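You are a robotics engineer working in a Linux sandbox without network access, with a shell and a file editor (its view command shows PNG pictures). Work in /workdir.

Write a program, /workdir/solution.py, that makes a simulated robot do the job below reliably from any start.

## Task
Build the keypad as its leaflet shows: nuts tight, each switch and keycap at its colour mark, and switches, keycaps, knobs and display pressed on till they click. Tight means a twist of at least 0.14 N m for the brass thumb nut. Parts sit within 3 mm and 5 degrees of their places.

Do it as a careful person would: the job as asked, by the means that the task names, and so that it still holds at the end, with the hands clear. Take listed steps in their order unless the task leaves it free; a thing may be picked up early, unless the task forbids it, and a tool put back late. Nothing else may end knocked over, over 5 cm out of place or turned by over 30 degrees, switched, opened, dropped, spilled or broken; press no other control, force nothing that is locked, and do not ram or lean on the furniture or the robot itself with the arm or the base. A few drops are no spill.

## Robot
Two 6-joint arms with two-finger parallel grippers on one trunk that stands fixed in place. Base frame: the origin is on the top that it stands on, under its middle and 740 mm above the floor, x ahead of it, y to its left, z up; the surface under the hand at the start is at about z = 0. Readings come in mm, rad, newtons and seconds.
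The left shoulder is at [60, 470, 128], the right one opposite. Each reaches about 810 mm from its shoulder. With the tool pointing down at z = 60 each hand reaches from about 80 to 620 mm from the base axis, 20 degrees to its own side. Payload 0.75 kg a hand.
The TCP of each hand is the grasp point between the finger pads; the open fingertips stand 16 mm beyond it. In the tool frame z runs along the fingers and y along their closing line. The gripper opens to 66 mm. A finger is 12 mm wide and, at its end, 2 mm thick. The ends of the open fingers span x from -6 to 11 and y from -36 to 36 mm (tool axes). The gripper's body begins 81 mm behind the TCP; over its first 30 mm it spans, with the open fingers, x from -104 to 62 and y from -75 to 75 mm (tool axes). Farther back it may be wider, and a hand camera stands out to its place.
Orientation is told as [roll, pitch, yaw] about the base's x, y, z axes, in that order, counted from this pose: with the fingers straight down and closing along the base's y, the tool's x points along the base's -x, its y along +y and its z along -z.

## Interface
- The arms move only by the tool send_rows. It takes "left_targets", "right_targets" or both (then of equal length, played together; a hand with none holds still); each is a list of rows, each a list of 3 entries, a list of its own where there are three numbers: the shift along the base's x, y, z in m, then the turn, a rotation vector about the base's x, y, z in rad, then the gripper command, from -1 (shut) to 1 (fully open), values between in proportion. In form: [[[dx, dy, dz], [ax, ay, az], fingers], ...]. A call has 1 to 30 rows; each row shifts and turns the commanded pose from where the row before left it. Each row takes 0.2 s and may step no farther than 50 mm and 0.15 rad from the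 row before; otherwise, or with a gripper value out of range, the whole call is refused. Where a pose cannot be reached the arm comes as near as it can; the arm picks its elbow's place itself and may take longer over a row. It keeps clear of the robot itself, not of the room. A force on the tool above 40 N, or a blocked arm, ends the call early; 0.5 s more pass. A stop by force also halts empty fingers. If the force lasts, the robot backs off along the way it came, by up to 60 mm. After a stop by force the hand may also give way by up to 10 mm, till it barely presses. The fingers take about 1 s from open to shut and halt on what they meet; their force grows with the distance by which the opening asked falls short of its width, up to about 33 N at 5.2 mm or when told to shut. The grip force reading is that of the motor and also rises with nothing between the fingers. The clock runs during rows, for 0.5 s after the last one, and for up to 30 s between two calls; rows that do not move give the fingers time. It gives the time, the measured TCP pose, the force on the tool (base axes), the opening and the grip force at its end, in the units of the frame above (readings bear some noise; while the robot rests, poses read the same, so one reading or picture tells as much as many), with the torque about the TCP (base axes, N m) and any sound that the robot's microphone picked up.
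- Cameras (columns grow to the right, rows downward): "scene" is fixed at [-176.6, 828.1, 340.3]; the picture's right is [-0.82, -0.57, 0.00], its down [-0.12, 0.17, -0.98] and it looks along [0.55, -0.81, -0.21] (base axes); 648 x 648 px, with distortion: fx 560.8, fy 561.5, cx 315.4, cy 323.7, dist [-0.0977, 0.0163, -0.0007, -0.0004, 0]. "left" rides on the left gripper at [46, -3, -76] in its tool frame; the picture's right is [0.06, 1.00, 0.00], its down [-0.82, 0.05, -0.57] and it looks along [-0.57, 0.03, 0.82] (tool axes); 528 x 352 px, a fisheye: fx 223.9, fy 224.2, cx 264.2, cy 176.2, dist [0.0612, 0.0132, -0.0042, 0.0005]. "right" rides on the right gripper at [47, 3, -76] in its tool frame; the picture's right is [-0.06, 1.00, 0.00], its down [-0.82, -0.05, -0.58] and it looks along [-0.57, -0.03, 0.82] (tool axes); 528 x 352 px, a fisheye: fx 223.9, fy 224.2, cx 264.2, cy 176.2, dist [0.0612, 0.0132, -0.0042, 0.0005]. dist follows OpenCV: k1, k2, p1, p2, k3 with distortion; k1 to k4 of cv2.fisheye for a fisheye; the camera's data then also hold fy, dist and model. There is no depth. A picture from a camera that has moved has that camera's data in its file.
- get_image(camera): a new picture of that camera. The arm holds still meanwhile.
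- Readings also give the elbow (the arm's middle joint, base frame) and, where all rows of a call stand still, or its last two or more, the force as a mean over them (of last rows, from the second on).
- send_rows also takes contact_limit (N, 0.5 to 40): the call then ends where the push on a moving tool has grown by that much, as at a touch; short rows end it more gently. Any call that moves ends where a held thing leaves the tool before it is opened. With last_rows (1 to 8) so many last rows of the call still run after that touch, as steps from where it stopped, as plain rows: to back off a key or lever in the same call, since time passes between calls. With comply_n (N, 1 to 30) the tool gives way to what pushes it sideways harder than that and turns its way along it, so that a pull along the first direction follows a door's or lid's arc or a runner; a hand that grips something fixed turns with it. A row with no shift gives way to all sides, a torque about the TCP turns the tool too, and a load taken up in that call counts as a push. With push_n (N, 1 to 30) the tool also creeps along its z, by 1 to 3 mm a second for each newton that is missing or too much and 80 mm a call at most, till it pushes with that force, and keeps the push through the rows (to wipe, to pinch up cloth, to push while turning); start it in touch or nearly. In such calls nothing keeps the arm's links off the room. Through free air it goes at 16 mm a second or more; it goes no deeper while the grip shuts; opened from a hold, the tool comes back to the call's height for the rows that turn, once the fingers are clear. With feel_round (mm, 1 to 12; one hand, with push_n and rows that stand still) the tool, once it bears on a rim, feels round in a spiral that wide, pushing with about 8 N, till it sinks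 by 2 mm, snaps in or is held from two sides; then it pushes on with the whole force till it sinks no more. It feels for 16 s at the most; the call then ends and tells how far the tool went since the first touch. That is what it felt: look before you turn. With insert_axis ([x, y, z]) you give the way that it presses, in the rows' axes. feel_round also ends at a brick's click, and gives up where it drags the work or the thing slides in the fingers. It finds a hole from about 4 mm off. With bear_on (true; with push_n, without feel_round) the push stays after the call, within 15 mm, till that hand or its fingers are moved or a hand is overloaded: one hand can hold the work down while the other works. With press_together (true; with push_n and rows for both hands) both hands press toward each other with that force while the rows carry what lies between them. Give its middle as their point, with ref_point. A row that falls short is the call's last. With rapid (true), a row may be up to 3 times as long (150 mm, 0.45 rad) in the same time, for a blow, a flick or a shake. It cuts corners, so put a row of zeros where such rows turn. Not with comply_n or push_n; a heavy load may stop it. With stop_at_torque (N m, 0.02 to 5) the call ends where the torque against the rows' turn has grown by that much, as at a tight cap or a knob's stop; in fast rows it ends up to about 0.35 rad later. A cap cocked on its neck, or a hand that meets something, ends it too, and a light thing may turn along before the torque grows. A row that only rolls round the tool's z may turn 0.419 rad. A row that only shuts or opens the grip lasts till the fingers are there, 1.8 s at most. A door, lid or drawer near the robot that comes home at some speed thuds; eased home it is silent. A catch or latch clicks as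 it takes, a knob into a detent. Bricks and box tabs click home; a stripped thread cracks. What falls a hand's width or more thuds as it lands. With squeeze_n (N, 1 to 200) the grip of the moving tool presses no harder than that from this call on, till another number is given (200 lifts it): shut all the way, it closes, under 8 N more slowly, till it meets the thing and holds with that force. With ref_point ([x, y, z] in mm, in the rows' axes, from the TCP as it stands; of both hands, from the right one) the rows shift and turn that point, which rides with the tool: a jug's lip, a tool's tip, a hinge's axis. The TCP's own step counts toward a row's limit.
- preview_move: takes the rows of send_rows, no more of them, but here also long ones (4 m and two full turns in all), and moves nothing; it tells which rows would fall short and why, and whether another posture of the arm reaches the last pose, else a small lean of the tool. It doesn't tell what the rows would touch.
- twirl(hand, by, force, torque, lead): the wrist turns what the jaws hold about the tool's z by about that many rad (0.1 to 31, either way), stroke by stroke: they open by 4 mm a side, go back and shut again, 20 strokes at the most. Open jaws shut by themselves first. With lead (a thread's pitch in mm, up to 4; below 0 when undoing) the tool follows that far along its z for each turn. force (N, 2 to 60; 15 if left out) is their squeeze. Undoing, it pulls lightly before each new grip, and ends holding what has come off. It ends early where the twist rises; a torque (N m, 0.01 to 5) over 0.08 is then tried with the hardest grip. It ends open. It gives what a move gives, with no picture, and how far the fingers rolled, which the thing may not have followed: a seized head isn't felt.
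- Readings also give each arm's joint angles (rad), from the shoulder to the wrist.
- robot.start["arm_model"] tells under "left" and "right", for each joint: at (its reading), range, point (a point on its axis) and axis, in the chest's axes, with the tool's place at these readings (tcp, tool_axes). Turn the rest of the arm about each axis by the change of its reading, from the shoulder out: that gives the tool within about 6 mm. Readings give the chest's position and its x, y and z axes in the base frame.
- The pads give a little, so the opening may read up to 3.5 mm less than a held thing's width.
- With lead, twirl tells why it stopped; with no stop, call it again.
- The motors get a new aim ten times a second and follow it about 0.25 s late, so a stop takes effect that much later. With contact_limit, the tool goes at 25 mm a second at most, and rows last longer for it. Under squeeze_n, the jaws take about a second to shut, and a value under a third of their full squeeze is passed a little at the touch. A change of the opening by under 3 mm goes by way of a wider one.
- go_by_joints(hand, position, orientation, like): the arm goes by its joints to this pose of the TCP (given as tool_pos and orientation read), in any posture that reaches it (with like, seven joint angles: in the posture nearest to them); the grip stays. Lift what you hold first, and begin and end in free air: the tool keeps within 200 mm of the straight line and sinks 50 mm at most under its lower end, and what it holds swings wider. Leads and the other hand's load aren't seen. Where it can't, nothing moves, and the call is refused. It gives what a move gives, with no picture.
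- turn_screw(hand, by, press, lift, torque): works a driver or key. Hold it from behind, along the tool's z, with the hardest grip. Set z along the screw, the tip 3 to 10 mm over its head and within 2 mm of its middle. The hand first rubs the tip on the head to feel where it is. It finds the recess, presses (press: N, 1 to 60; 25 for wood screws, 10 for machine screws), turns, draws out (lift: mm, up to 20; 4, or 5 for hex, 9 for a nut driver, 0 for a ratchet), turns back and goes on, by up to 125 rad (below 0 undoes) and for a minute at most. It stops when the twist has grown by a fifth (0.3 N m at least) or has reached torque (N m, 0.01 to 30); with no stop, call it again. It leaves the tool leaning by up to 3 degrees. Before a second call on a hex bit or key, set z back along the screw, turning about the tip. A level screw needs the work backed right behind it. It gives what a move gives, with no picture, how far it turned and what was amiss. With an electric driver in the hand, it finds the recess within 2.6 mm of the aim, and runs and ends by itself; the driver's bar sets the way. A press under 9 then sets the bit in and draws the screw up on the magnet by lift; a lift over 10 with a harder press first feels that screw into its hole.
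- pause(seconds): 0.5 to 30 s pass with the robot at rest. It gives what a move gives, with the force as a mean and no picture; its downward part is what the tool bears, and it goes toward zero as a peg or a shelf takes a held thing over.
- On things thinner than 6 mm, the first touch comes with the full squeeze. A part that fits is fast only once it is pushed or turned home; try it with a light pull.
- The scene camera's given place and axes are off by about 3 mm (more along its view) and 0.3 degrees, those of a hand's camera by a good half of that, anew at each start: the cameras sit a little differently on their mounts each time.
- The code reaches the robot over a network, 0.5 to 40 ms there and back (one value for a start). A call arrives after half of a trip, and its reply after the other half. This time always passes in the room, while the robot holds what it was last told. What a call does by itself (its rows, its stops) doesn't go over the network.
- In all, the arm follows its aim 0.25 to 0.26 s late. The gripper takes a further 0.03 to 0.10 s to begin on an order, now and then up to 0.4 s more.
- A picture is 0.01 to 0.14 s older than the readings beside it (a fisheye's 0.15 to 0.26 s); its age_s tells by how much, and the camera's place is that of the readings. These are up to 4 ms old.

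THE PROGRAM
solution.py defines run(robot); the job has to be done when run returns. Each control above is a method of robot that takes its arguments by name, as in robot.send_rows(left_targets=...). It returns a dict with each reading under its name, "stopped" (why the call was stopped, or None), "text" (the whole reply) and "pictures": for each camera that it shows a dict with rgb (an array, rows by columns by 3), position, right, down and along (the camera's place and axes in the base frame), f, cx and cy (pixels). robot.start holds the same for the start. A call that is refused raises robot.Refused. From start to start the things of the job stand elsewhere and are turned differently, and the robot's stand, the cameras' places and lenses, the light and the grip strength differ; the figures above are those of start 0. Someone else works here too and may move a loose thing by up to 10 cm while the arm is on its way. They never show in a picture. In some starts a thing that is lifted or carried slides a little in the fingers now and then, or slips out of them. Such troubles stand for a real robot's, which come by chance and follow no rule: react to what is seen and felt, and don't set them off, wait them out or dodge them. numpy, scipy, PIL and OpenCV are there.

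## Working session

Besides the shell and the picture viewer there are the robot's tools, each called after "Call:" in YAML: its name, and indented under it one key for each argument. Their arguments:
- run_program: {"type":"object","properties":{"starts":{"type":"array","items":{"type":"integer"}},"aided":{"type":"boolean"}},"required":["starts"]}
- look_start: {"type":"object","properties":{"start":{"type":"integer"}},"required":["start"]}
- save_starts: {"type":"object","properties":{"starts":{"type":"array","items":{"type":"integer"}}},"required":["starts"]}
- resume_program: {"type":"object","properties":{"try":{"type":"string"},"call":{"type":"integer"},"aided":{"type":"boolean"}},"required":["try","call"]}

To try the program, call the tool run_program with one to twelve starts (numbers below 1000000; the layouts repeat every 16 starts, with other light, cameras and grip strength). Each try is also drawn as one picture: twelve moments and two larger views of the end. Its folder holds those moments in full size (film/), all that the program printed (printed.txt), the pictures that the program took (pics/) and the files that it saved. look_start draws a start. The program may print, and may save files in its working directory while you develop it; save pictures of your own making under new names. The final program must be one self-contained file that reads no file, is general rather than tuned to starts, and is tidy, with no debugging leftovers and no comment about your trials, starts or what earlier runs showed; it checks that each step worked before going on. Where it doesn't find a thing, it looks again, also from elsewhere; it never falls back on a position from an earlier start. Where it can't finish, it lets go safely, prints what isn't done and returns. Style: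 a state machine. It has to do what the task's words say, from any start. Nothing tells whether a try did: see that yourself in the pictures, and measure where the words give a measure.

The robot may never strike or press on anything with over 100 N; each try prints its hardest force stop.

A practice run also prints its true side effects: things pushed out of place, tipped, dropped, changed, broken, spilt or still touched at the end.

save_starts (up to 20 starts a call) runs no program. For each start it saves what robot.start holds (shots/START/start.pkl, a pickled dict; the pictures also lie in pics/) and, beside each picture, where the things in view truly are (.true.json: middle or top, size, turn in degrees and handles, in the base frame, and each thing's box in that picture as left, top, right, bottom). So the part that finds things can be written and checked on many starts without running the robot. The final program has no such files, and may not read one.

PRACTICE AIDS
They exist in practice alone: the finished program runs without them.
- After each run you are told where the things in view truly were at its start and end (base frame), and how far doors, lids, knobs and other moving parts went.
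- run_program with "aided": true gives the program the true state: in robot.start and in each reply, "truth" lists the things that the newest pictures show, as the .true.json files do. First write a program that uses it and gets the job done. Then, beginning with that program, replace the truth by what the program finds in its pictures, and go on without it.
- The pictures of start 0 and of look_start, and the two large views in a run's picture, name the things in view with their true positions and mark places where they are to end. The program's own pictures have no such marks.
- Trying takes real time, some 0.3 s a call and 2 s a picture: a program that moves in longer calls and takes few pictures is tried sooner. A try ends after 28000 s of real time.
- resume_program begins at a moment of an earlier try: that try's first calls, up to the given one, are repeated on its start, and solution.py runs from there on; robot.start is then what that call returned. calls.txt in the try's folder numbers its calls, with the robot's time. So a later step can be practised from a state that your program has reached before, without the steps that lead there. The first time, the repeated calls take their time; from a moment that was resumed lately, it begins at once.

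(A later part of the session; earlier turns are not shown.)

```bash
cd /workdir; ls; ls src tmp; wc -l src/*; cat src/a_base.py src/b_view.py
```

```text
pics
runs
shots
solution.py
src
start0
tmp
src:
a_base.py
b_view.py
c_align.py
d_boards.py
e_small.py
f_find.py
m_arm.py

tmp:
F.pkl
__pycache__
a.png
base.py
cal1.pkl
cam.py
dev.py
exp.py
f0.py
f1.py
f2.py
f3.py
fing.pkl
id0.pkl
id14.pkl
k1.py
kin.py
lay_a.png
lay_b.png
mont.py
mounts.pkl
o1.py
o1.txt
o2.txt
plot.py
poses14.pkl
poses2.pkl
poses6_18.pkl
poses6_2.pkl
sheet.py
sheet0.png
sheet1.png
sheet2.png
sheet3.png
t1.py
t10.py
t11.py
t12.py
t13.py
t14.py
t15.py
t16.py
t17.py
t18.py
t19.py
t2.py
t3.py
t4.py
t5.py
t6.py
t7.py
t8.py
t9.py
v0.py
v1.py
  153 src/a_base.py
  158 src/b_view.py
   84 src/c_align.py
  197 src/d_boards.py
  197 src/e_small.py
  121 src/f_find.py
  184 src/m_arm.py
 1094 total
"""Builds the keypad: boards onto the case, nuts, switches, keycaps, display and knobs.

Lengths are in mm, angles in rad, poses are 4 x 4 matrices. A part's own frame has its origin in
the middle of its underside, x along the key row (red to yellow) and y toward the orange rim.
"""
import itertools

import cv2
import numpy as np
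from scipy.spatial.transform import Rotation
from scipy.special import ndtri

cv2.setNumThreads(1)


# ---------------------------------------------------------------- poses

def pose(at=(0, 0, 0), turn=(0, 0, 0)):
    """The pose with this origin and this rotation vector."""
    result = np.eye(4)
    result[:3, :3] = cv2.Rodrigues(np.array(turn, float))[0]
    result[:3, 3] = at
    return result


def level(at, yaw=0.0):
    return pose(at, (0, 0, yaw))


def hand_down(at, yaw=0.0):
    """The tool pose with the fingers straight down."""
    return level(at, yaw) @ np.diag([-1.0, 1.0, -1.0, 1.0])


def inverse(frame):
    return np.linalg.inv(frame)


def apply(frame, points):
    return np.asarray(points, float) @ frame[:3, :3].T + frame[:3, 3]


def turn_of(frame):
    return Rotation.from_matrix(frame[:3, :3]).as_rotvec()


def yaw_of(frame):
    return np.arctan2(frame[1, 0], frame[0, 0])


def tilt_of(frame):
    return np.arccos(np.clip(frame[2, 2], -1, 1))


def wrap(angle, period=2 * np.pi):
    return (angle + period / 2) % period - period / 2


def nudged(frame, step):
    """The frame shifted by step[:3] and turned about its own origin by step[3:], in outer axes."""
    result = pose(turn=step[3:]) @ frame
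    result[:3, 3] = frame[:3, 3] + step[:3]
    return result


def step_to(start, goal):
    """The step that nudges start into goal."""
    return np.r_[goal[:3, 3] - start[:3, 3], turn_of(goal @ inverse(start))]


def unit(vectors):
    return vectors / (np.linalg.norm(vectors, axis=-1, keepdims=True) + 1e-12)


def jacobian(function, values, steps):
    """The function's value and its slopes by finite differences."""
    here = function(values)
    columns = [(function(values + step * axis) - here) / step for step, axis in zip(steps, np.eye(len(values)))]
    return here, np.array(columns).T


def robust_step(slopes, errors, scale, offsets, spreads):
    """A Gauss-Newton step under a Cauchy loss, with a Gaussian prior that pulls the offsets to zero."""
    weighted = slopes.T / (scale ** 2 + errors ** 2)
    prior = 1 / np.asarray(spreads, float) ** 2
    return -np.linalg.solve(weighted @ slopes + np.diag(prior), weighted @ errors + prior * offsets)


# ---------------------------------------------------------------- arm geometry

SHOULDERS = {"left": np.array([60.0, 470.0, 128.0]), "right": np.array([60.0, -470.0, 128.0])}
LINKS = [((0, 0, 0), 2), ((0, 0, 0), 1), ((59.55, 0, 300), 1), ((0, 0, 300), 2), ((0, 0, 0), 1), ((0, 0, 0), 2)]
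WRIST_TO_TCP = 199.8
MOUNTS = {"left": pose((46.5, -2.8, -76.48), np.radians([-28.10, -26.45, 83.61])),
          "right": pose((46.42, 2.8, -76.28), np.radians([-26.89, -28.56, 90.22]))}


def chain(side, joints):
    """The tool's pose, and the axis and place of each joint."""
    frame, axes, places = pose(SHOULDERS[side]), [], []
    for angle, (offset, axis) in zip(joints, LINKS):
        frame = frame @ pose(offset, angle * np.eye(3)[axis])
        axes.append(frame[:3, axis])
        places.append(frame[:3, 3])
    return frame @ pose((0, 0, WRIST_TO_TCP)), np.array(axes), np.array(places)


def joints_for(side, tool):
    """The joint angles of a tool pose with the elbow up, or None out of reach."""
    wrist = tool[:3, 3] - WRIST_TO_TCP * tool[:3, 2] - SHOULDERS[side]
    upper, lower, crook = np.hypot(59.55, 300), 300.0, np.arctan2(59.55, 300)
    span = np.linalg.norm(wrist)
    if not 60 < span < upper + lower:
        return None
    bend = np.arccos((span ** 2 - upper ** 2 - lower ** 2) / (2 * upper * lower))
    lean = np.arccos(wrist[2] / span) - np.arctan2(lower * np.sin(bend), upper + lower * np.cos(bend))
    swing = np.arctan2(wrist[1], wrist[0])
    rest = (inverse(level((0, 0, 0), swing) @ pose(turn=(0, lean + bend, 0))) @ tool)[:3, :3]
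    return np.array([swing, lean - crook, bend + crook, np.arctan2(rest[1, 2], rest[0, 2]),
                     np.arccos(np.clip(rest[2, 2], -1, 1)), np.arctan2(rest[2, 1], -rest[2, 0])])


class Calibration:
    """How an arm's true pose differs from its readings, where its camera truly sits and how it blurs."""

    # Joint offsets, sag of shoulder and elbow, lean and height of the stand.
    SPREADS = np.array([0.02, 0.02, 0.02, 0.05, 0.05, 0.05, 0.008, 0.008, 0.004, 0.004, 1.0])

    def __init__(self, side):
        self.side = side
        self.values = np.zeros(len(self.SPREADS))
        self.mount, self.blur = MOUNTS[side], 1.0

    def true_pose(self, joints, values=None):
        values = self.values if values is None else values
        forearm = np.sin(joints[1] + joints[2])
        sag = [0, values[6] * (np.sin(joints[1] + 0.2) + 0.6 * forearm - 1), values[7] * (forearm - 0.8), 0, 0, 0]
        shoulder = SHOULDERS[self.side]
        stand = pose(shoulder + (0, 0, values[10]), (values[8], values[9], 0)) @ pose(-shoulder)
        return stand @ chain(self.side, joints + values[:6] + sag)[0]

    def to_true(self, read):
        return self.true_pose(joints_for(self.side, read))

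    def to_read(self, true):
        """The pose that the readings show when the tool is truly here, or None out of reach."""
        read = true
        for _ in range(6):
            joints = joints_for(self.side, read)
            if joints is None:
                return None
            read = read @ inverse(self.true_pose(joints)) @ true
        return read


# ---------------------------------------------------------------- pictures

FINGERTIP = 16.2      # how far the fingertips stand beyond the TCP
FINGER_MIDDLE = 3.5   # the tool x of the middle of the fingertips
# The outline of the +y finger as its camera sees it, y counted from the pad.
FINGER_OUTLINE = np.array([(13.67, 13.44, -10), (8.46, 2, 16.16), (8.46, 0, 16.16), (-1.35, 0, 16.16),
                           (-23.81, 6.31, -45)])
FINGER_ROOT = np.array([(-25, 5, -62), (-30, 6, -80), (-30, 70, -80), (21, 70, -50), (20.5, 40, -35), (19, 14, -33),
                        (18, 18, -22)])
MAT_GREY = 140.0


def sample(image, pixels):
    pixels = np.atleast_2d(pixels).astype(np.float32)
    grid = pixels if pixels.ndim == 3 else pixels[None]
    values = cv2.remap(image, grid, None, cv2.INTER_LINEAR, borderMode=cv2.BORDER_REPLICATE)
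    return values if pixels.ndim == 3 else values[0]


def trace(corners, step=4.0, margin=0.0):
    """Points along a line through the corners, and the line's direction at each."""
    points, directions = [], []
    for start, end in zip(corners[:-1], corners[1:]):
        length = np.linalg.norm(end - start)
        if length > 2 * margin:
            along = np.linspace(margin, length - margin, max(2, int(length / step)))
            points.append(start + np.outer(along / length, end - start))
            directions.append(np.tile((end - start) / length, (len(along), 1)))
    return np.vstack(points), np.vstack(directions)


def find_edges(score, pixels, normals, reach):
    """For each pixel: how far along its normal the score falls most steeply, and by how much."""
    steps = np.arange(-reach - 1.5, reach + 1.51, 0.5)
    profile = sample(score, pixels[:, None] + normals[:, None] * steps[None, :, None])
    fall, steps = profile[:, :-4] - profile[:, 4:], steps[2:-2]
    best = 1 + np.argmax((fall * (1 - 0.3 * (steps / reach) ** 2))[:, 1:-1], axis=1)
    before, peak, after = (fall[np.arange(len(pixels)), best + k] for k in (-1, 0, 1))
    shift = np.clip(0.5 * (before - after) / np.minimum(before - 2 * peak + after, -1e-6), -1, 1)
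    return steps[best] + 0.5 * shift, peak


class View:
    """A picture of a hand camera, with the arm's joints and opening at that moment."""

    def __init__(self, picture, calibration, opening, gains=(1, 1, 1)):
        self.calibration, self.opening = calibration, opening
        self.raw = np.asarray(picture["rgb"], np.uint8)
        self.focal = np.array([picture["f"], picture["fy"]])
        self.centre = np.array([picture["cx"], picture["cy"]])
        self.bend = np.array(picture["dist"][:4], float)
        camera = pose(picture["position"])
        camera[:3, :3] = Rotation.from_matrix(np.array([picture[k] for k in ("right", "down", "along")]).T).as_matrix()
        self.joints = joints_for(calibration.side, camera @ inverse(MOUNTS[calibration.side]))
        self.refresh(gains)

    def refresh(self, gains):
        """Takes over the white balance and the calibration as it now stands."""
        self.rgb = self.raw * np.asarray(gains, np.float32)
        self.tool = self.calibration.true_pose(self.joints)
        self.camera = self.tool @ self.calibration.mount
        self.blur = self.calibration.blur
        self.free = self._free_pixels()
        self.scores = {}

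    def _free_pixels(self):
        """1 where the picture shows the room, 0 on the fingers and outside the lens."""
        free = np.zeros(self.raw.shape[:2], np.uint8)
        cv2.circle(free, tuple(int(c) for c in self.centre), 250, 1, -1)
        free[[0, 1, -2, -1]] = 0
        outline = np.vstack([FINGER_OUTLINE, FINGER_ROOT, FINGER_OUTLINE[:1]])
        fingers = np.zeros_like(free)
        for sign in (1, -1):
            points = trace((outline + (0, self.opening / 2, 0)) * (1, sign, 1))[0]
            pixels = self.project(points, self.calibration.mount)
            cv2.fillPoly(fingers, [np.round(pixels * 8).astype(np.int32)], 1, shift=3)
        return (free & (1 - cv2.dilate(fingers, np.ones((3, 3), np.uint8)))).astype(np.float32)

    def blank(self, points, margin=3):
        """Leaves out the pixels of a thing in the hand."""
        hull = cv2.convexHull(np.round(self.project(points)).astype(np.int32))
        covered = cv2.fillConvexPoly(np.zeros(self.free.shape, np.uint8), hull, 1)
        self.free = self.free * (1 - cv2.dilate(covered, np.ones((2 * margin + 1, 2 * margin + 1), np.uint8)))

    def _bent(self, angle):
        return angle * (1 + angle ** 2 * np.polyval(self.bend[::-1], angle ** 2))

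    def project(self, points, camera=None):
        camera = self.camera if camera is None else camera
        local = (points - camera[:3, 3]) @ camera[:3, :3]
        aside = np.hypot(local[..., 0], local[..., 1]) + 1e-9
        stretch = self._bent(np.minimum(np.arctan2(aside, local[..., 2]), 1.6)) / aside
        return self.centre + self.focal * local[..., :2] * stretch[..., None]

    def rays(self, pixels):
        """The direction of each pixel in the camera's own axes."""
        flat = (np.asarray(pixels, float) - self.centre) / self.focal
        radius = np.linalg.norm(flat, axis=-1, keepdims=True) + 1e-9
        angles = np.linspace(0, 1.5, 300)
        angle = np.interp(radius, self._bent(angles), angles)
        return np.concatenate([flat / radius * np.sin(angle), np.cos(angle)], axis=-1)

    def on_plane(self, rays, height, camera=None):
        """Where rays of this camera meet a level plane."""
        camera = self.camera if camera is None else camera
        rays = rays @ camera[:3, :3].T
        return camera[:3, 3] + rays * ((height - camera[2, 3]) / np.minimum(rays[..., 2], -0.05))[..., None]

    def shows(self, pixels):
        return sample(self.free, pixels) > 0.99

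    def edge_normals(self, points, directions, camera=None):
        """The pixels of points on edges, and unit normals toward the right of each edge's run."""
        pixels = self.project(points, camera)
        run = unit(self.project(points + 0.1 * directions, camera) - pixels)
        return pixels, np.c_[-run[:, 1], run[:, 0]]


def fit_mount(calibration, views):
    """Finds where the camera truly sits on the hand, and its blur, from the outline of the open fingers."""
    view = views[0]
    darkness = -np.percentile([v.raw.max(axis=2) for v in views], 60, axis=0).astype(np.float32)
    opening = np.mean([v.opening for v in views])
    points, directions = trace(FINGER_OUTLINE + (0, opening / 2, 0), step=1.5, margin=2.5)
    points, directions = np.vstack([points, points * (1, -1, 1)]), np.vstack([directions, directions * (-1, 1, -1)])
    nominal, shift = MOUNTS[calibration.side], np.zeros(6)
    for reach in (12, 12, 8, 5, 3, 2, 2):
        pixels, normals = view.edge_normals(points, directions, nudged(nominal, shift))
        offsets, strength = find_edges(darkness, pixels, normals, reach)
        found = pixels + normals * offsets[:, None]

        def errors(values):
            return np.sum((view.project(points, nudged(nominal, values)) - found) * normals, axis=1)[strength > 15]

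        here, slopes = jacobian(errors, shift, [0.01] * 3 + [1e-4] * 3)
        shift = shift + robust_step(slopes, here, reach / 3, shift, [1.7] * 3 + [0.002] * 3)
    calibration.mount = nudged(nominal, shift)
    contrast = sample(darkness, found - 4 * normals) - sample(darkness, found + 4 * normals)
    sharpness = np.median((strength / np.maximum(contrast, 1))[contrast > 40])
    calibration.blur = float(np.clip(1 / ndtri(0.5 + min(sharpness, 0.95) / 2) + 0.15, 0.7, 2.5))


def ground_grid(low, high, height, step):
    """A grid of points on a level plane; rows run along x, columns along y."""
    xs, ys = np.meshgrid(np.arange(low[0], high[0], step), np.arange(low[1], high[1], step), indexing="ij")
    return np.stack([xs, ys, np.full_like(xs, height, dtype=float)], axis=-1)


def white_balance(views):
    """The gains that turn the mat a neutral grey."""
    points, colours = ground_grid((260, -380), (440, 380), 8, 6.0).reshape(-1, 3), []
    for view in views:
        pixels = view.project(points[np.linalg.norm(points - view.camera[:3, 3], axis=1) < 300])
        if len(pixels):
            colours.append(sample(view.raw, pixels)[view.shows(pixels)])
    return MAT_GREY / np.median(np.vstack(colours), axis=0)
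```

```bash
cd /workdir; cat src/c_align.py src/d_boards.py
```

```text
# ---------------------------------------------------------------- first calibration from coloured outlines

# Hue range in degrees and least saturation of the strong colours.
HUES = {"red": (350, 372, 0.5), "pink": (320, 350, 0.4), "orange": (14, 35, 0.72), "yellow": (39, 60, 0.68),
        "green": (95, 165, 0.35), "blue": (200, 240, 0.5), "purple": (250, 290, 0.35)}
BENCH = np.array([(-20, -600), (525, 450)])


def colour_mask(rgb, name):
    hue, saturation, value = cv2.split(cv2.cvtColor(rgb.astype(np.float32), cv2.COLOR_RGB2HSV))
    low, high, least = HUES[name]
    return (((hue - low) % 360 < high - low) & (saturation > least) & (value > 35)).astype(np.uint8)


def on_bench(points):
    return np.all((points[..., :2] > BENCH[0]) & (points[..., :2] < BENCH[1]), axis=-1)


def near_camera(view, points, ratio=1.25):
    """Whether points are seen from steeply enough above."""
    away = points - view.camera[:3, 3]
    return np.hypot(away[..., 0], away[..., 1]) < -ratio * away[..., 2]


def align_views(calibration, views, heights):
    """Fits the calibration so that the outlines of coloured things fall together in all the views.

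    heights gives, for each colour to be used, the height of its things and how unsure that is."""
    distances, outlines = [], []
    for view in views:
        distances.append([])
        rays, colours = [], []
        for index, (name, (height, _)) in enumerate(heights.items()):
            mask = cv2.morphologyEx(colour_mask(view.rgb, name), cv2.MORPH_OPEN, np.ones((2, 2), np.uint8))
            contours = [c for c in cv2.findContours(mask, cv2.RETR_EXTERNAL, cv2.CHAIN_APPROX_NONE)[0] if len(c) > 20]
            mask = cv2.drawContours(np.zeros_like(mask), contours, -1, 1, -1)
            inner = cv2.erode(mask, np.ones((3, 3), np.uint8))
            distances[-1].append(np.minimum(cv2.distanceTransform(1 - mask, cv2.DIST_L2, 5), 200)
                                 - cv2.distanceTransform(inner, cv2.DIST_L2, 5))
            for contour in contours:
                pixels = contour[::max(5, len(contour) // 30), 0]
                pixels = pixels[sample(cv2.blur(view.free, (5, 5)), pixels) > 0.99] if len(pixels) else pixels
                points = view.on_plane(view.rays(pixels), height)
                rays.extend(view.rays(pixels[near_camera(view, points) & on_bench(points)]))
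                colours.extend([index] * (len(rays) - len(colours)))
        outlines.append((np.reshape(rays, (-1, 3)), np.array(colours, int)))
    owner = np.concatenate([np.full(len(colours), i) for i, (_, colours) in enumerate(outlines)])
    colour = np.concatenate([colours for _, colours in outlines])
    levels, doubts = np.array(list(heights.values()), float).T
    count = len(calibration.values)
    spreads = np.r_[calibration.SPREADS, doubts]

    def scene(values):
        cameras = [calibration.true_pose(view.joints, values[:count]) @ calibration.mount for view in views]
        points = [view.on_plane(rays, (levels + values[count:])[colours], camera)
                  for view, camera, (rays, colours) in zip(views, cameras, outlines)]
        return cameras, np.vstack(points)

    values = np.r_[calibration.values, np.zeros(len(levels))]
    for scale in (16, 16, 12, 12, 8, 8, 6, 4, 4, 3, 2, 2, 1.5, 1.5, 1.5, 1.5):
        cameras, points = scene(values)
        pairs = []
        for i, view in enumerate(views):
            pixels = view.project(points, cameras[i])
            usable = (owner != i) & view.shows(pixels) & near_camera(view, points)
            pairs += [(i, k, np.flatnonzero(usable & (colour == k))) for k in range(len(levels))]
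        pairs = [pair for pair in pairs if len(pair[2])]
        chosen = [(i, k, index, views[i].project(points[index], cameras[i])) for i, k, index in pairs]
        gaps = np.concatenate([sample(distances[i][k], at) for i, k, _, at in chosen])
        uphill = np.vstack([np.array([sample(distances[i][k], at + d) - sample(distances[i][k], at - d)
                                      for d in np.eye(2)]).T / 2 for i, k, _, at in chosen])

        def along(trial):
            trial_cameras, trial_points = scene(trial)
            moved = np.vstack([views[i].project(trial_points[index], trial_cameras[i]) for i, _, index in pairs])
            return np.sum(moved * uphill, axis=1)

        slopes = jacobian(along, values, spreads / 100)[1]
        close = np.abs(gaps) < 4 * scale
        values = values + 1.3 * robust_step(slopes[close], gaps[close], scale, values, spreads / 4)
    calibration.values = values[:count]
    return np.mean(np.abs(gaps) < 2)


# ---------------------------------------------------------------- the large parts, followed by their outlines

def score_image(view, name):
    """An image that is high on things of this look and low around them."""
    if name not in view.scores:
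        red, green, blue = cv2.split(view.rgb)
        brightest = np.maximum(np.maximum(red, green), blue)
        view.scores.update(green=2 * np.maximum(green - np.maximum(red, blue), 0),
                           pink=np.maximum(np.minimum(red - green, 3 * (blue - green) + 30), 0),
                           orange=np.maximum(red - green / 2 - blue / 2, 0), bright=brightest, dark=-brightest)
    return view.scores[name]


def square(length, width, height=0.0, middle=(0, 0)):
    corners = np.array([(-1, -1), (1, -1), (1, 1), (-1, 1)]) * (length / 2, width / 2) + middle
    return np.c_[corners, np.full(4, height)]


def circle(diameter, height, middle=(0, 0)):
    angles = np.arange(18) * np.pi / 9
    return np.c_[diameter / 2 * np.c_[np.cos(angles), np.sin(angles)] + middle, np.full(18, height)]


def block(ring, bottom):
    """The lowest and the highest corner of the box under a ring."""
    return np.array([np.r_[ring.min(axis=0)[:2], bottom], ring.max(axis=0)])


class Outline:
    """Points on the top edge of a solid or of a hole in it; the look tells the solid from what lies beside it."""

    def __init__(self, look, ring, depth=0.0, hole=False, step=3.0):
        self.look, self.ring, self.depth, self.hole, self.step = look, ring, depth, hole, step
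        ring = ring[::-1] if hole else ring
        if len(ring) == 4:
            self.points, self.directions = trace(np.vstack([ring, ring[:1]]), step, margin=1.5)
        else:
            self.points, self.directions = ring, unit(np.roll(ring, -1, axis=0) - np.roll(ring, 1, axis=0))
        self.outward = np.cross(self.directions, (0, 0, 1))

    def shifted(self, by):
        return Outline(self.look, self.ring + by, self.depth, self.hole, self.step)


class Board:
    """A large flat part.

    seat is its origin in the case's frame, blocks hide its outlines, and areas are (look, ring, weight) for the
    search from above."""

    def __init__(self, name, size, seat, outlines, blocks, areas):
        self.name, self.size, self.seat = name, np.array(size, float), np.array(seat, float)
        self.outlines, self.blocks, self.areas = outlines, blocks, areas
        top = square(*size)
        self.rim = trace(np.vstack([top, top[:1]]), 10.0)[0]


COLOURS = ("red", "brown", "blue", "white", "green", "yellow")
KEY_X = dict(zip(COLOURS, (np.arange(6) - 2.5) * 19.05))
MAT_TOP, RACK_TOP, CASE_FEET = 8.0, 20.0, 2.0
STUD_X, STUD_Y, STUD_TOP = (-76, 76), -15.0, 22.0
ENCODERS = [(-105, 15), (105, 15)]
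RIM = square(244, 6, 15.5, (0, 32))
MARKS = {colour: square(14.2, 5.5, 2, (x, -12.2)) for colour, x in KEY_X.items()}
CHIPS = [square(12, 5, 5.6, (0, 16)), square(10, 10, 2.8, (-57, 18))]
CASE = Board("case", (244, 70, 10), (0, 0, 0),
             [Outline("dark", square(244, 70, 10), 10), Outline("orange", RIM, 5.5)],
             [block(RIM, 10) + [(0.3,), (-0.3,)]],
             [("dark", square(244, 64, 10, (0, -3)), 1), ("orange", RIM, 10)])
CIRCUIT = Board("circuit board", (232, 56, 1.6), (0, STUD_Y + 13, 10),
                [Outline("green", square(232, 56, 1.6), 1.6)]
                + [Outline("green", circle(5.8, 1.6, (x, -13)), 1.6, hole=True) for x in STUD_X],
                [block(square(13, 13, 9, at), 1.6) for at in ENCODERS]
                + [block(square(7, 7, 20, at), 1.6) for at in ENCODERS],
                [("green", square(232, 56, 1.6), 1)]
                + [("green", ring, -6) for ring in CHIPS + [square(12, 12, 8, at) for at in ENCODERS]])
DAMPER = Board("damper", (172, 28, 3), (0, STUD_Y, 11.6),
               [Outline("pink", square(172, 28, 3), 3), Outline("pink", square(112.6, 16.6, 3), 3, hole=True)]
               + [Outline("pink", circle(5.8, 3, (x, 0)), 3, hole=True) for x in STUD_X], [],
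               [("pink", square(172, 28, 3), 1), ("pink", square(112, 16, 3), -1.5)])
PLATE = Board("switch plate", (176, 31, 2), (0, STUD_Y, 14.6),
              [Outline("dark", square(176, 31, 2), 2)]
              + [Outline("bright", ring, step=1.5) for colour, ring in MARKS.items() if colour != "brown"], [],
              [("dark", square(176, 31, 2), 1), ("dark", square(190, 45, 2), -0.4)]
              + [(colour, MARKS[colour], 10) for colour in ("red", "blue", "green", "yellow")])
BOARDS = (CIRCUIT, DAMPER, PLATE)


def stack(boards, blocks=()):
    """The case with these boards on it, as one part."""
    outlines, blocks = list(CASE.outlines), CASE.blocks + list(blocks)
    for board in boards:
        blocks += [entry + board.seat for entry in board.blocks]
        blocks.append(block(square(*board.size), 0) + board.seat + [(0.3,), (-0.3,)])
        shown = board.outlines[1:] if board is PLATE else board.outlines[:board is CIRCUIT or PLATE not in boards]
        outlines += [outline.shifted(board.seat) for outline in shown]
    areas = [("green", square(232, 56, 11.6, CIRCUIT.seat[:2]), 1), ("orange", RIM, 10),
             ("green", square(*PLATE.size, PLATE.seat[:2]), -1)]
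    return Board("keypad", CASE.size, CASE.seat, outlines, blocks, areas if boards else CASE.areas)


def hidden(eye, points, blocks):
    """Which points the blocks hide from the eye."""
    result = np.zeros(len(points), bool)
    toward = eye - points
    toward[np.abs(toward) < 1e-6] = 1e-6
    for low, high in blocks:
        first, second = (low - points) / toward, (high - points) / toward
        enter, leave = np.minimum(first, second).max(axis=1), np.maximum(first, second).min(axis=1)
        result |= (enter < leave) & (leave > 0.01) & (enter < 1)
    return result


def measure_outlines(view, board, frame, reach):
    """Finds the outlines near where they are expected.

    Returns the points in the part's frame, where the picture has them, weighted edge normals, and how many points
    should have shown."""
    eye = apply(inverse(frame), view.camera[:3, 3])
    rows, expected = [], 0
    for outline in board.outlines:
        # Where a side shows, a narrow one blurs into the top edge; of a wide one the lower edge is taken.
        drop = np.outer((np.sum((eye - outline.points) * outline.outward, axis=1) > 0) * outline.depth, (0, 0, 1))
        directions = outline.directions @ frame[:3, :3].T
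        pixels, normals = view.edge_normals(apply(frame, outline.points), directions)
        side = np.abs(np.sum((view.project(apply(frame, outline.points - drop)) - pixels) * normals, axis=1))
        wide = (side > 5) | (outline.look == "dark")
        points = outline.points - drop * np.where(wide, 1, 0.5)[:, None]
        pixels, normals = view.edge_normals(apply(frame, points), directions)
        offsets, strength = find_edges(score_image(view, outline.look), pixels, normals, reach)
        found = pixels + normals * offsets[:, None]
        usable = ~hidden(eye, points, board.blocks) & near_camera(view, apply(frame, points), 2.2)
        usable &= view.shows(found - 2.5 * normals) & view.shows(found + 2.5 * normals)
        expected += usable.sum()
        usable &= (strength > 10) & (np.abs(offsets) < reach)
        weights = 1 / np.hypot(1, np.where(wide, np.minimum(side, 1.5), side))
        rows.append((points[usable], found[usable], (normals * weights[:, None])[usable]))
    return [np.vstack(column) for column in zip(*rows)] + [expected]


def follow_outlines(views, board, frame, spreads, reaches=(8, 6, 4, 3, 2, 2)):
    """Fits a part's pose to pictures. Returns the pose and the share of its outline that the pictures bear out."""
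    step = np.zeros(6)
    for reach in reaches:
        measured = [measure_outlines(view, board, nudged(frame, step), reach) for view in views]

        def misses(values):
            trial = nudged(frame, values)
            return np.concatenate([np.sum((view.project(apply(trial, points)) - found) * normals, axis=1)
                                   for view, (points, found, normals, _) in zip(views, measured)])

        for _ in range(2):
            errors, slopes = jacobian(misses, step, [0.01] * 3 + [1e-4] * 3)
            step = step + robust_step(slopes, errors, reach / 4, step, np.array(spreads) / 3)
    return nudged(frame, step), np.sum(np.abs(errors) < 0.8) / (10 + sum(entry[3] for entry in measured))


def look_mask(view, look):
    """1 where a picture has this look, below 0 where it has not."""
    if look == "dark":
        return np.clip((105 + score_image(view, look)) / 20, -1, 1) * ~colour_mask(view.rgb, "green").astype(bool)
    if look in ("green", "pink"):
        return np.clip((score_image(view, look) - 22) / 12, -1, 1)
    return 1.2 * cv2.dilate(colour_mask(view.rgb, look), np.ones((3, 3), np.uint8)).astype(np.float32) - 0.2


def seen_from_above(views, images, grid):
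    """The mean of the images where they show the grid's points, and the sum of their weights."""
    total, weights = 0, 0
    for view, image in zip(views, images):
        pixels = view.project(grid)
        weight = view.shows(pixels) & near_camera(view, grid, 1.5)
        weight = weight * (view.camera[2, 3] - grid[..., 2]) / np.linalg.norm(grid - view.camera[:3, 3], axis=-1)
        total, weights = total + (sample(image, pixels).T * weight.T ** 2).T, weights + weight ** 2
    return (total.T / (weights.T + 1e-3)).T.astype(np.float32), weights


def search_board(views, board, floor, region=BENCH):
    """The score and the pose of the best match for a part that lies on a floor of this height."""
    cell, reach = 2.0, 66
    grid = ground_grid(region[0], region[1], floor + board.areas[0][1][0, 2] + 1, cell)
    evidence = {look: seen_from_above(views, [look_mask(view, look) for view in views], grid)[0]
                for look in {area[0] for area in board.areas}}
    best = []
    for yaw in np.radians(np.arange(0, 360, 4)):
        score = 0
        for look, image in evidence.items():
            kernel = np.zeros((2 * reach + 1, 2 * reach + 1), np.float32)
            for _, ring, weight in (area for area in board.areas if area[0] == look):
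                corners = np.round((apply(level((0, 0, 0), yaw), ring)[:, 1::-1] / cell + reach) * 8).astype(np.int32)
                kernel += weight * cv2.fillConvexPoly(np.zeros_like(kernel), corners, 1, shift=3)
            score = score + cv2.filter2D(image, -1, kernel, borderType=cv2.BORDER_CONSTANT)
        at = np.unravel_index(np.argmax(score), score.shape)
        best.append((score[at], level(np.r_[grid[at][:2], floor], yaw)))
    return max(best, key=lambda entry: entry[0])
```

```bash
cd /workdir; cat src/e_small.py src/f_find.py
```

```text
# ---------------------------------------------------------------- the small parts, fitted by drawing them

BODY, BLACK = 0, 1
FINE = 3    # drawn points to a pixel's side
# Colour differences count more than differences of brightness.
CONTRAST = np.array([(0.35, 0.35, 0.35), (0.9, -0.9, 0), (0.5, 0.5, -1.0)], np.float32)


# The colour of each paint where the mat is MAT_GREY, and the least and the most light that it gives back.
PAINTS = {"red": ((172, 58, 52), 0.35, 1.5), "brown": ((118, 71, 48), 0.35, 1.4), "blue": ((56, 90, 160), 0.35, 1.5),
          "white": ((188, 182, 172), 0.5, 1.5), "green": ((60, 126, 68), 0.35, 1.5),
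          "yellow": ((188, 150, 52), 0.35, 1.5), "brass": ((140, 103, 30), 0.25, 2.0),
          "grey": ((150, 149, 148), 0.3, 1.7), "purple": ((100, 62, 160), 0.3, 1.5), "black": ((40, 39, 38), 0.2, 1.3)}


def nearest_shade(colours, paint):
    """The nearest colours that a paint can take in light, shade and gloss."""
    colour, least, most = PAINTS[paint]
    metric = CONTRAST.T @ CONTRAST
    toward, white = metric @ colour / (colour @ metric @ colour), metric.sum(axis=0) / metric.sum()
    gloss = 0
    for _ in range(4):
        shade = np.clip((colours - gloss) @ toward, least, most)[..., None] * colour
        gloss = np.clip((colours - shade) @ white, 0, 50)[..., None]
    return shade + gloss


def misfit(difference):
    """A robust measure of colour differences."""
    return np.log1p(np.sum((difference @ CONTRAST.T) ** 2, axis=-1) / 15 ** 2)


def shaded(background, rgb):
    """The background, darkened where a shadow explains the picture better."""
    share = np.sum(rgb * background, axis=-1) / (np.sum(background ** 2, axis=-1) + 1)
    return background * np.clip(share, 0.75, 1)[..., None]


class Shape:
    """A stack of solids, each given as (lower ring, upper ring, material, dark inlay on top or None)."""

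    def __init__(self, solids, period, rests):
        self.period, self.rests = period, rests     # the turn after which it looks alike; tilts it can lie at
        self.materials, self.faces, corners = [BODY], [], []
        for lower, upper, material, inlay in solids:
            count, group = len(lower), max(1, len(lower) // 6)
            faces = [([lower[i], lower[(i + 1) % count], upper[(i + 1) % count], upper[i]], material, i % group == 0)
                     for i in range(count)]
            faces += [(lower[::-1], material, True), (upper, material, True)]
            faces += [] if inlay is None else [(inlay, BLACK, True)]
            for ring, face_material, own_colour in faces:
                if own_colour:
                    self.materials.append(face_material)
                span = slice(len(corners), len(corners) + len(ring))
                self.faces.append((span, len(self.materials) - 1, lower[0, 2], upper[0, 2]))
                corners.extend(ring)
        self.corners, self.materials = np.array(corners), np.array(self.materials)
        self.anchors = np.array([self.corners[face[0]][0] for face in self.faces])
        self.normals = np.array([np.cross(*np.diff(self.corners[face[0]][:3], axis=0)) for face in self.faces])
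        self.spans = np.array([face[2:] for face in self.faces])
        self.height = self.corners[:, 2].max()
        self.middle = np.array([0, 0, self.height / 2])
        self.size = np.ptp(self.corners, axis=0)

    def resting(self, at, floor, yaw=0.0, tilt=0.0):
        """Its pose when it lies on the floor with its middle over this point."""
        frame = level((0, 0, 0), yaw) @ pose(turn=(tilt, 0, 0))
        frame[:2, 3] = at[:2] - apply(frame, self.middle)[:2]
        frame[2, 3] = floor - self.lowest(frame)
        return frame

    def lowest(self, frame):
        return apply(frame, self.corners)[:, 2].min()

    def moved(self, frame, step):
        """The pose nudged about the part's middle."""
        return nudged(frame @ pose(self.middle), step) @ pose(-self.middle)


class Patch:
    """The piece of a picture around a small part."""

    def __init__(self, view, at, radius):
        self.view = view
        self.scale = view.focal[0] / np.linalg.norm(at - view.camera[:3, 3])
        half = int(radius * self.scale) + 4
        self.corner, self.size = np.round(view.project(at)) - half, 2 * half + 1
        grid = self.corner + np.stack(np.meshgrid(np.arange(self.size), np.arange(self.size)), axis=-1)
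        self.rgb, self.free = sample(view.rgb, grid), view.shows(grid).astype(np.float32)
        cell = np.arange(self.size * FINE) // FINE
        self.cells = (cell[:, None] * self.size + cell).ravel()

    def _draw(self, shape, frame, inks):
        """A finely drawn picture of the part, each face in its ink."""
        pixels = (self.view.project(apply(frame, shape.corners)) - self.corner + 0.5) * FINE - 0.5
        pixels = np.round(np.clip(pixels, -3000, 3000) * 8).astype(np.int32)
        eye = (self.view.camera[:3, 3] - frame[:3, 3]) @ frame[:3, :3]
        facing = np.flatnonzero(np.sum((eye - shape.anchors) * shape.normals, axis=1) > 0)
        farness = np.abs(np.clip(eye[2], shape.spans[facing, 0], shape.spans[facing, 1]) - eye[2])
        canvas = np.zeros((self.size * FINE, self.size * FINE, len(inks[0])), np.uint8)
        for index in facing[np.argsort(-farness, kind="stable")]:
            span, label = shape.faces[index][:2]
            cv2.fillConvexPoly(canvas, pixels[span], inks[label - 1], shift=3)
        return canvas

    def cover(self, shape, frame):
        """Each pixel's share of the background and of each face."""
        count = len(shape.materials)
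        labels = self._draw(shape, frame, [(label,) for label in range(1, count)]).ravel()
        shares = np.bincount(self.cells * count + labels, minlength=self.size ** 2 * count).astype(np.float32)
        return cv2.GaussianBlur(shares.reshape(self.size, self.size, count) / FINE ** 2, (0, 0), self.view.blur)

    def paint(self, shape, frame, colours, background):
        """The picture that the part would give."""
        drawn = self._draw(shape, frame, np.c_[colours / 1.25, np.full(len(colours), 255)].tolist())
        drawn = cv2.resize(drawn, (self.size, self.size), interpolation=cv2.INTER_AREA).astype(np.float32)
        drawn = cv2.GaussianBlur(drawn, (0, 0), self.view.blur)
        return 1.25 * drawn[..., :3] + (1 - drawn[..., 3:] / 255) * background

    def around(self, cover, margin):
        """The pixels on the part or within margin mm of it."""
        outside = (cover[..., 0] > 0.5).astype(np.uint8)
        return cv2.distanceTransform(outside, cv2.DIST_L2, 3) < margin * self.scale + 2 * self.view.blur + 0.5

    def filled_in(self, hole):
        """The picture with the hole filled in from its surroundings."""
        total = np.dstack([self.rgb, np.ones_like(self.free)]) * (~hole * self.free)[..., None]
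        near = cv2.GaussianBlur(total, (0, 0), 1.5)
        total = near + 0.02 * cv2.blur(near, (11, 11)) + 1e-4 * total.mean(axis=(0, 1))
        return total[..., :3] / (total[..., 3:] + 1e-12)

    def face_colours(self, cover, background, shape, paint):
        """The colour of each face that explains the picture best, kept near what its paint can look like."""
        faces = cover[..., 1:].reshape(self.size ** 2, -1)
        rest = (self.rgb - cover[..., :1] * background).reshape(-1, 3)
        weighted = faces.T * self.free.ravel()
        overlap, seen = weighted @ faces, weighted @ rest
        mean = seen.sum(axis=0) / (overlap.sum() + 1e-6)
        colours = np.linalg.solve(overlap + 0.3 * np.eye(len(overlap)), seen + 0.3 * mean)
        allowed = np.where(shape.materials[1:, None] == BLACK, nearest_shade(colours, "black"),
                           nearest_shade(colours, paint))
        return np.clip(allowed + np.clip(colours - allowed, -6, 6), 0, 315)


def fit_shape(patches, part, frame, spreads, margins=(3, 3, 2, 1, 0, 0, 0), prior=None):
    """Fits a small part's pose to pictures, from coarse to fine.

    spreads tells how far the pose may be off the prior; 0 holds a value. A margin tells, for one round,
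    how far the pose may still be off."""
    shape, prior = SHAPES[part[0]], frame if prior is None else prior
    spreads = np.array(spreads, float)
    free = np.flatnonzero(spreads)
    step = step_to(prior @ pose(shape.middle), frame @ pose(shape.middle))
    probes = np.array([1, 1, 1.5, 0.1, 0.1, 0.1]) * 0.7 / patches[0].scale
    for margin in margins:
        slopes, errors = [], []
        for patch in patches:
            cover = patch.cover(shape, shape.moved(prior, step))
            region = patch.around(cover, margin)
            background = patch.filled_in(region)
            colours = patch.face_colours(cover, background, shape, part[1])

            def filtered(image):
                image = image @ CONTRAST.T * patch.free[..., None]
                if margin:
                    image = cv2.GaussianBlur(image, (0, 0), 0.5 * margin * patch.scale)
                else:
                    image = image - 0.8 * cv2.blur(image, (9, 9))
                return image[region].ravel()

            def drawn(offset):
                return patch.paint(shape, shape.moved(prior, step + offset), colours, background)

            errors.append(filtered(drawn(0) - patch.rgb))
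            slopes.append([filtered(drawn(probe / 2) - drawn(-probe / 2)) / probe.sum() for probe in np.diag(probes)[free]])
        change = robust_step(np.hstack(slopes).T, np.concatenate(errors), 40.0 if margin else 15.0, step[free],
                             spreads[free] / 4)
        limit = (3 + 2 * margin) * probes[free]
        step[free] += np.clip(1.3 * change, -limit, limit)
    return shape.moved(prior, step)


# tilts at which a part can lie are in degrees
SHAPES = {
    "switch": Shape([(square(12.2, 12.2, 0), square(13.8, 13.8, 1), BLACK, None),
                     (square(13.8, 13.8, 1), square(13.8, 13.8, 5), BLACK, None),
                     (square(15.6, 15.6, 5), square(13.9, 13.9, 11), BODY, square(7, 7, 11)),
                     (square(3.9, 1.3, 11), square(3.9, 1.3, 15), BODY, None),
                     (square(1.3, 3.9, 11), square(1.3, 3.9, 15), BODY, None)], np.pi / 2, (0, 96, 140)),
    "cap": Shape([(square(18, 18, 0), square(13.9, 13.9, 9.2), BODY, None)], np.pi / 2, (0, 102, 180)),
    "nut": Shape([(circle(11, 0), circle(11, 3.6), BODY, None),
                  (circle(19.6, 3.6), circle(19.6, 13), BODY, circle(5.5, 13))], 0, (0, 90, 180)),
    "knob": Shape([(circle(18.8, 0), circle(18.8, 14), BODY, None)], 0, (0, 90)),
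    "display": Shape([(square(37.5, 17.6, 0), square(37.5, 17.6, 9), BODY, square(31.9, 11.8, 9))], np.pi, (0, 90, 180)),
}


# ---------------------------------------------------------------- finding the small parts

# Each part is (kind, paint, number), in the leaflet's order.
PARTS = ([("nut", "brass", k) for k in (0, 1)] + [(kind, colour, 0) for kind in ("switch", "cap") for colour in COLOURS]
         + [("display", "purple", 0)] + [("knob", "grey", k) for k in (0, 1)])


def find_mat(views):
    """The corners of the grey mat."""
    grid = ground_grid((60, -520), (510, 520), MAT_TOP, 4.0)
    rgb, weights = seen_from_above(views, [view.rgb for view in views], grid)
    grey = (np.ptp(rgb, axis=2) < 0.2 * rgb.max(axis=2)) & (rgb.max(axis=2) > 90) & (weights > 0)
    grey = cv2.morphologyEx(grey.astype(np.uint8), cv2.MORPH_OPEN, np.ones((9, 9), np.uint8))
    _, labels, stats, _ = cv2.connectedComponentsWithStats(grey)
    large = (grey > 0) & (stats[labels, cv2.CC_STAT_AREA] > 1000)
    return cv2.boxPoints(cv2.minAreaRect(grid[large][:, :2].astype(np.float32)))


def inside(corners, point):
    """How far a point lies inside a polygon; below 0 outside."""
    return cv2.pointPolygonTest(np.array(corners[:, :2], np.float32), (float(point[0]), float(point[1])), True)


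def strangeness(view):
    """How much each pixel differs from the ground around it."""
    total = cv2.blur(np.dstack([view.rgb, np.ones_like(view.free)]) * view.free[..., None], (41, 41))
    filled = np.where(view.free[..., None] > 0, view.rgb, total[..., :3] / (total[..., 3:] + 1e-6))
    width = int(55 * view.focal[0] / view.camera[2, 3]) | 1
    ground = cv2.medianBlur(np.clip(filled * 0.8, 0, 255).astype(np.uint8), min(width, 151)) / np.float32(0.8)
    return misfit(view.rgb - shaded(ground, view.rgb)).astype(np.float32)


def blobs(views, region=BENCH):
    """The places where something small stands out from the ground, the clearest first."""
    cell = 1.5
    grid = ground_grid(region[0], region[1], 13, cell)
    image = seen_from_above(views, [strangeness(view) for view in views], grid)[0]
    image = cv2.GaussianBlur(image, (0, 0), 5 / cell) - cv2.GaussianBlur(image, (0, 0), 14 / cell)
    peaks = (image == cv2.dilate(image, np.ones((19, 19), np.uint8))) & (image > 0.12)
    return grid[peaks][np.argsort(-image[peaks])]


def clear_views(views, at, count):
    """The nearest views that show all of a small part here."""
    ring = at + circle(26, 0)
    usable = [view for view in views if near_camera(view, at, 1.3) and view.shows(view.project(ring)).mean() > 0.85]
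    return sorted(usable, key=lambda view: np.linalg.norm(view.camera[:3, 3] - at))[:count]


class Spot:
    """A place that may hold a small part, as a few pictures show it."""

    def __init__(self, views, at, radius=15.0):
        self.at = at
        self.patches = [Patch(view, at, radius + 9) for view in views]
        self.discs, self.grounds = [], []
        for patch in self.patches:
            rows, columns = np.indices(patch.free.shape) - patch.size // 2
            disc = np.hypot(rows, columns) < radius * patch.scale
            self.discs.append(disc & (patch.free > 0))
            self.grounds.append(shaded(patch.filled_in(disc), patch.rgb))
        self.empty = self._total(misfit(p.rgb - ground) for p, ground in zip(self.patches, self.grounds)) + 1e-6

    def _total(self, misfits):
        return sum(values[disc].sum() / patch.scale ** 2 for values, disc, patch in zip(misfits, self.discs, self.patches))

    def paint_share(self, paint):
        """How much of what stands out here could be this paint, or black."""
        return 1 - self._total(np.min([misfit(p.rgb - other) for other in
                                       (ground, nearest_shade(p.rgb, paint), nearest_shade(p.rgb, "black"))], axis=0)
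                               for p, ground in zip(self.patches, self.grounds)) / self.empty

    def share(self, part, frame):
        """How much of what stands out here the part explains in this pose."""
        shape, misfits = SHAPES[part[0]], []
        for patch, ground in zip(self.patches, self.grounds):
            colours = patch.face_colours(patch.cover(shape, frame), ground, shape, part[1])
            misfits.append(misfit(patch.rgb - patch.paint(shape, frame, colours, ground)))
        return 1 - self._total(misfits) / self.empty

    def fit(self, part, floors, tilts):
        """The share and the pose of the best way in which the part may rest here."""
        shape, seeds = SHAPES[part[0]], []
        for floor, tilt in itertools.product(floors, tilts):
            period = shape.period if tilt in (0, 180) else 2 * np.pi
            frames = [shape.resting(self.at, floor, yaw, np.radians(tilt)) for yaw in np.arange(0, period + 1e-6, np.pi / 6)]
            seeds += [(self.share(part, frame), frame) for frame in frames[:max(len(frames) - 1, 1)]]
        fits = []
        for _, frame in sorted(seeds, key=lambda seed: -seed[0])[:1 if tilts == (0,) else 3]:
            turns = bool(shape.period) or tilt_of(frame) > 0.1
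            frame = fit_shape(self.patches, part, frame, (5, 5, 2, 0, 0, 0.5 * turns), (4, 3, 2, 1, 0))
            fits.append((self.share(part, frame), frame))
        return max(fits, key=lambda entry: entry[0])


def floors_at(mat, at):
    """The heights on which a small part may rest here."""
    depth = inside(mat, at)
    return [height for height, possible in ((MAT_TOP, depth > -12), (0.0, depth < 6)) if possible]


def identify(views, at, mat, wanted):
    """For each of the wanted parts that may lie here: how well it fits, and its pose."""
    views = clear_views(views, at, 2)
    if not views:
        return {}
    spot = Spot(views, at)
    paints = {paint: spot.paint_share(paint) for paint in PAINTS if paint != "black"}
    likely = [part for part in wanted if paints[part[1]] > max(paints.values()) - 0.12 and part[2] == 0]
    if spot.empty < 60 * len(views) or not likely:
        return {}
    spots = {part: Spot(views, at, 24) if part[0] == "display" else spot for part in likely}
    fits = {part: spots[part].fit(part, floors_at(mat, at), (0,)) for part in likely}
    if max(share for share, _ in fits.values()) < 0.6:
        for part in likely:
            share, frame = spots[part].fit(part, floors_at(mat, at), SHAPES[part[0]].rests[1:])
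            if share - 0.04 > fits[part][0]:
                fits[part] = share - 0.04, frame
    return fits
```

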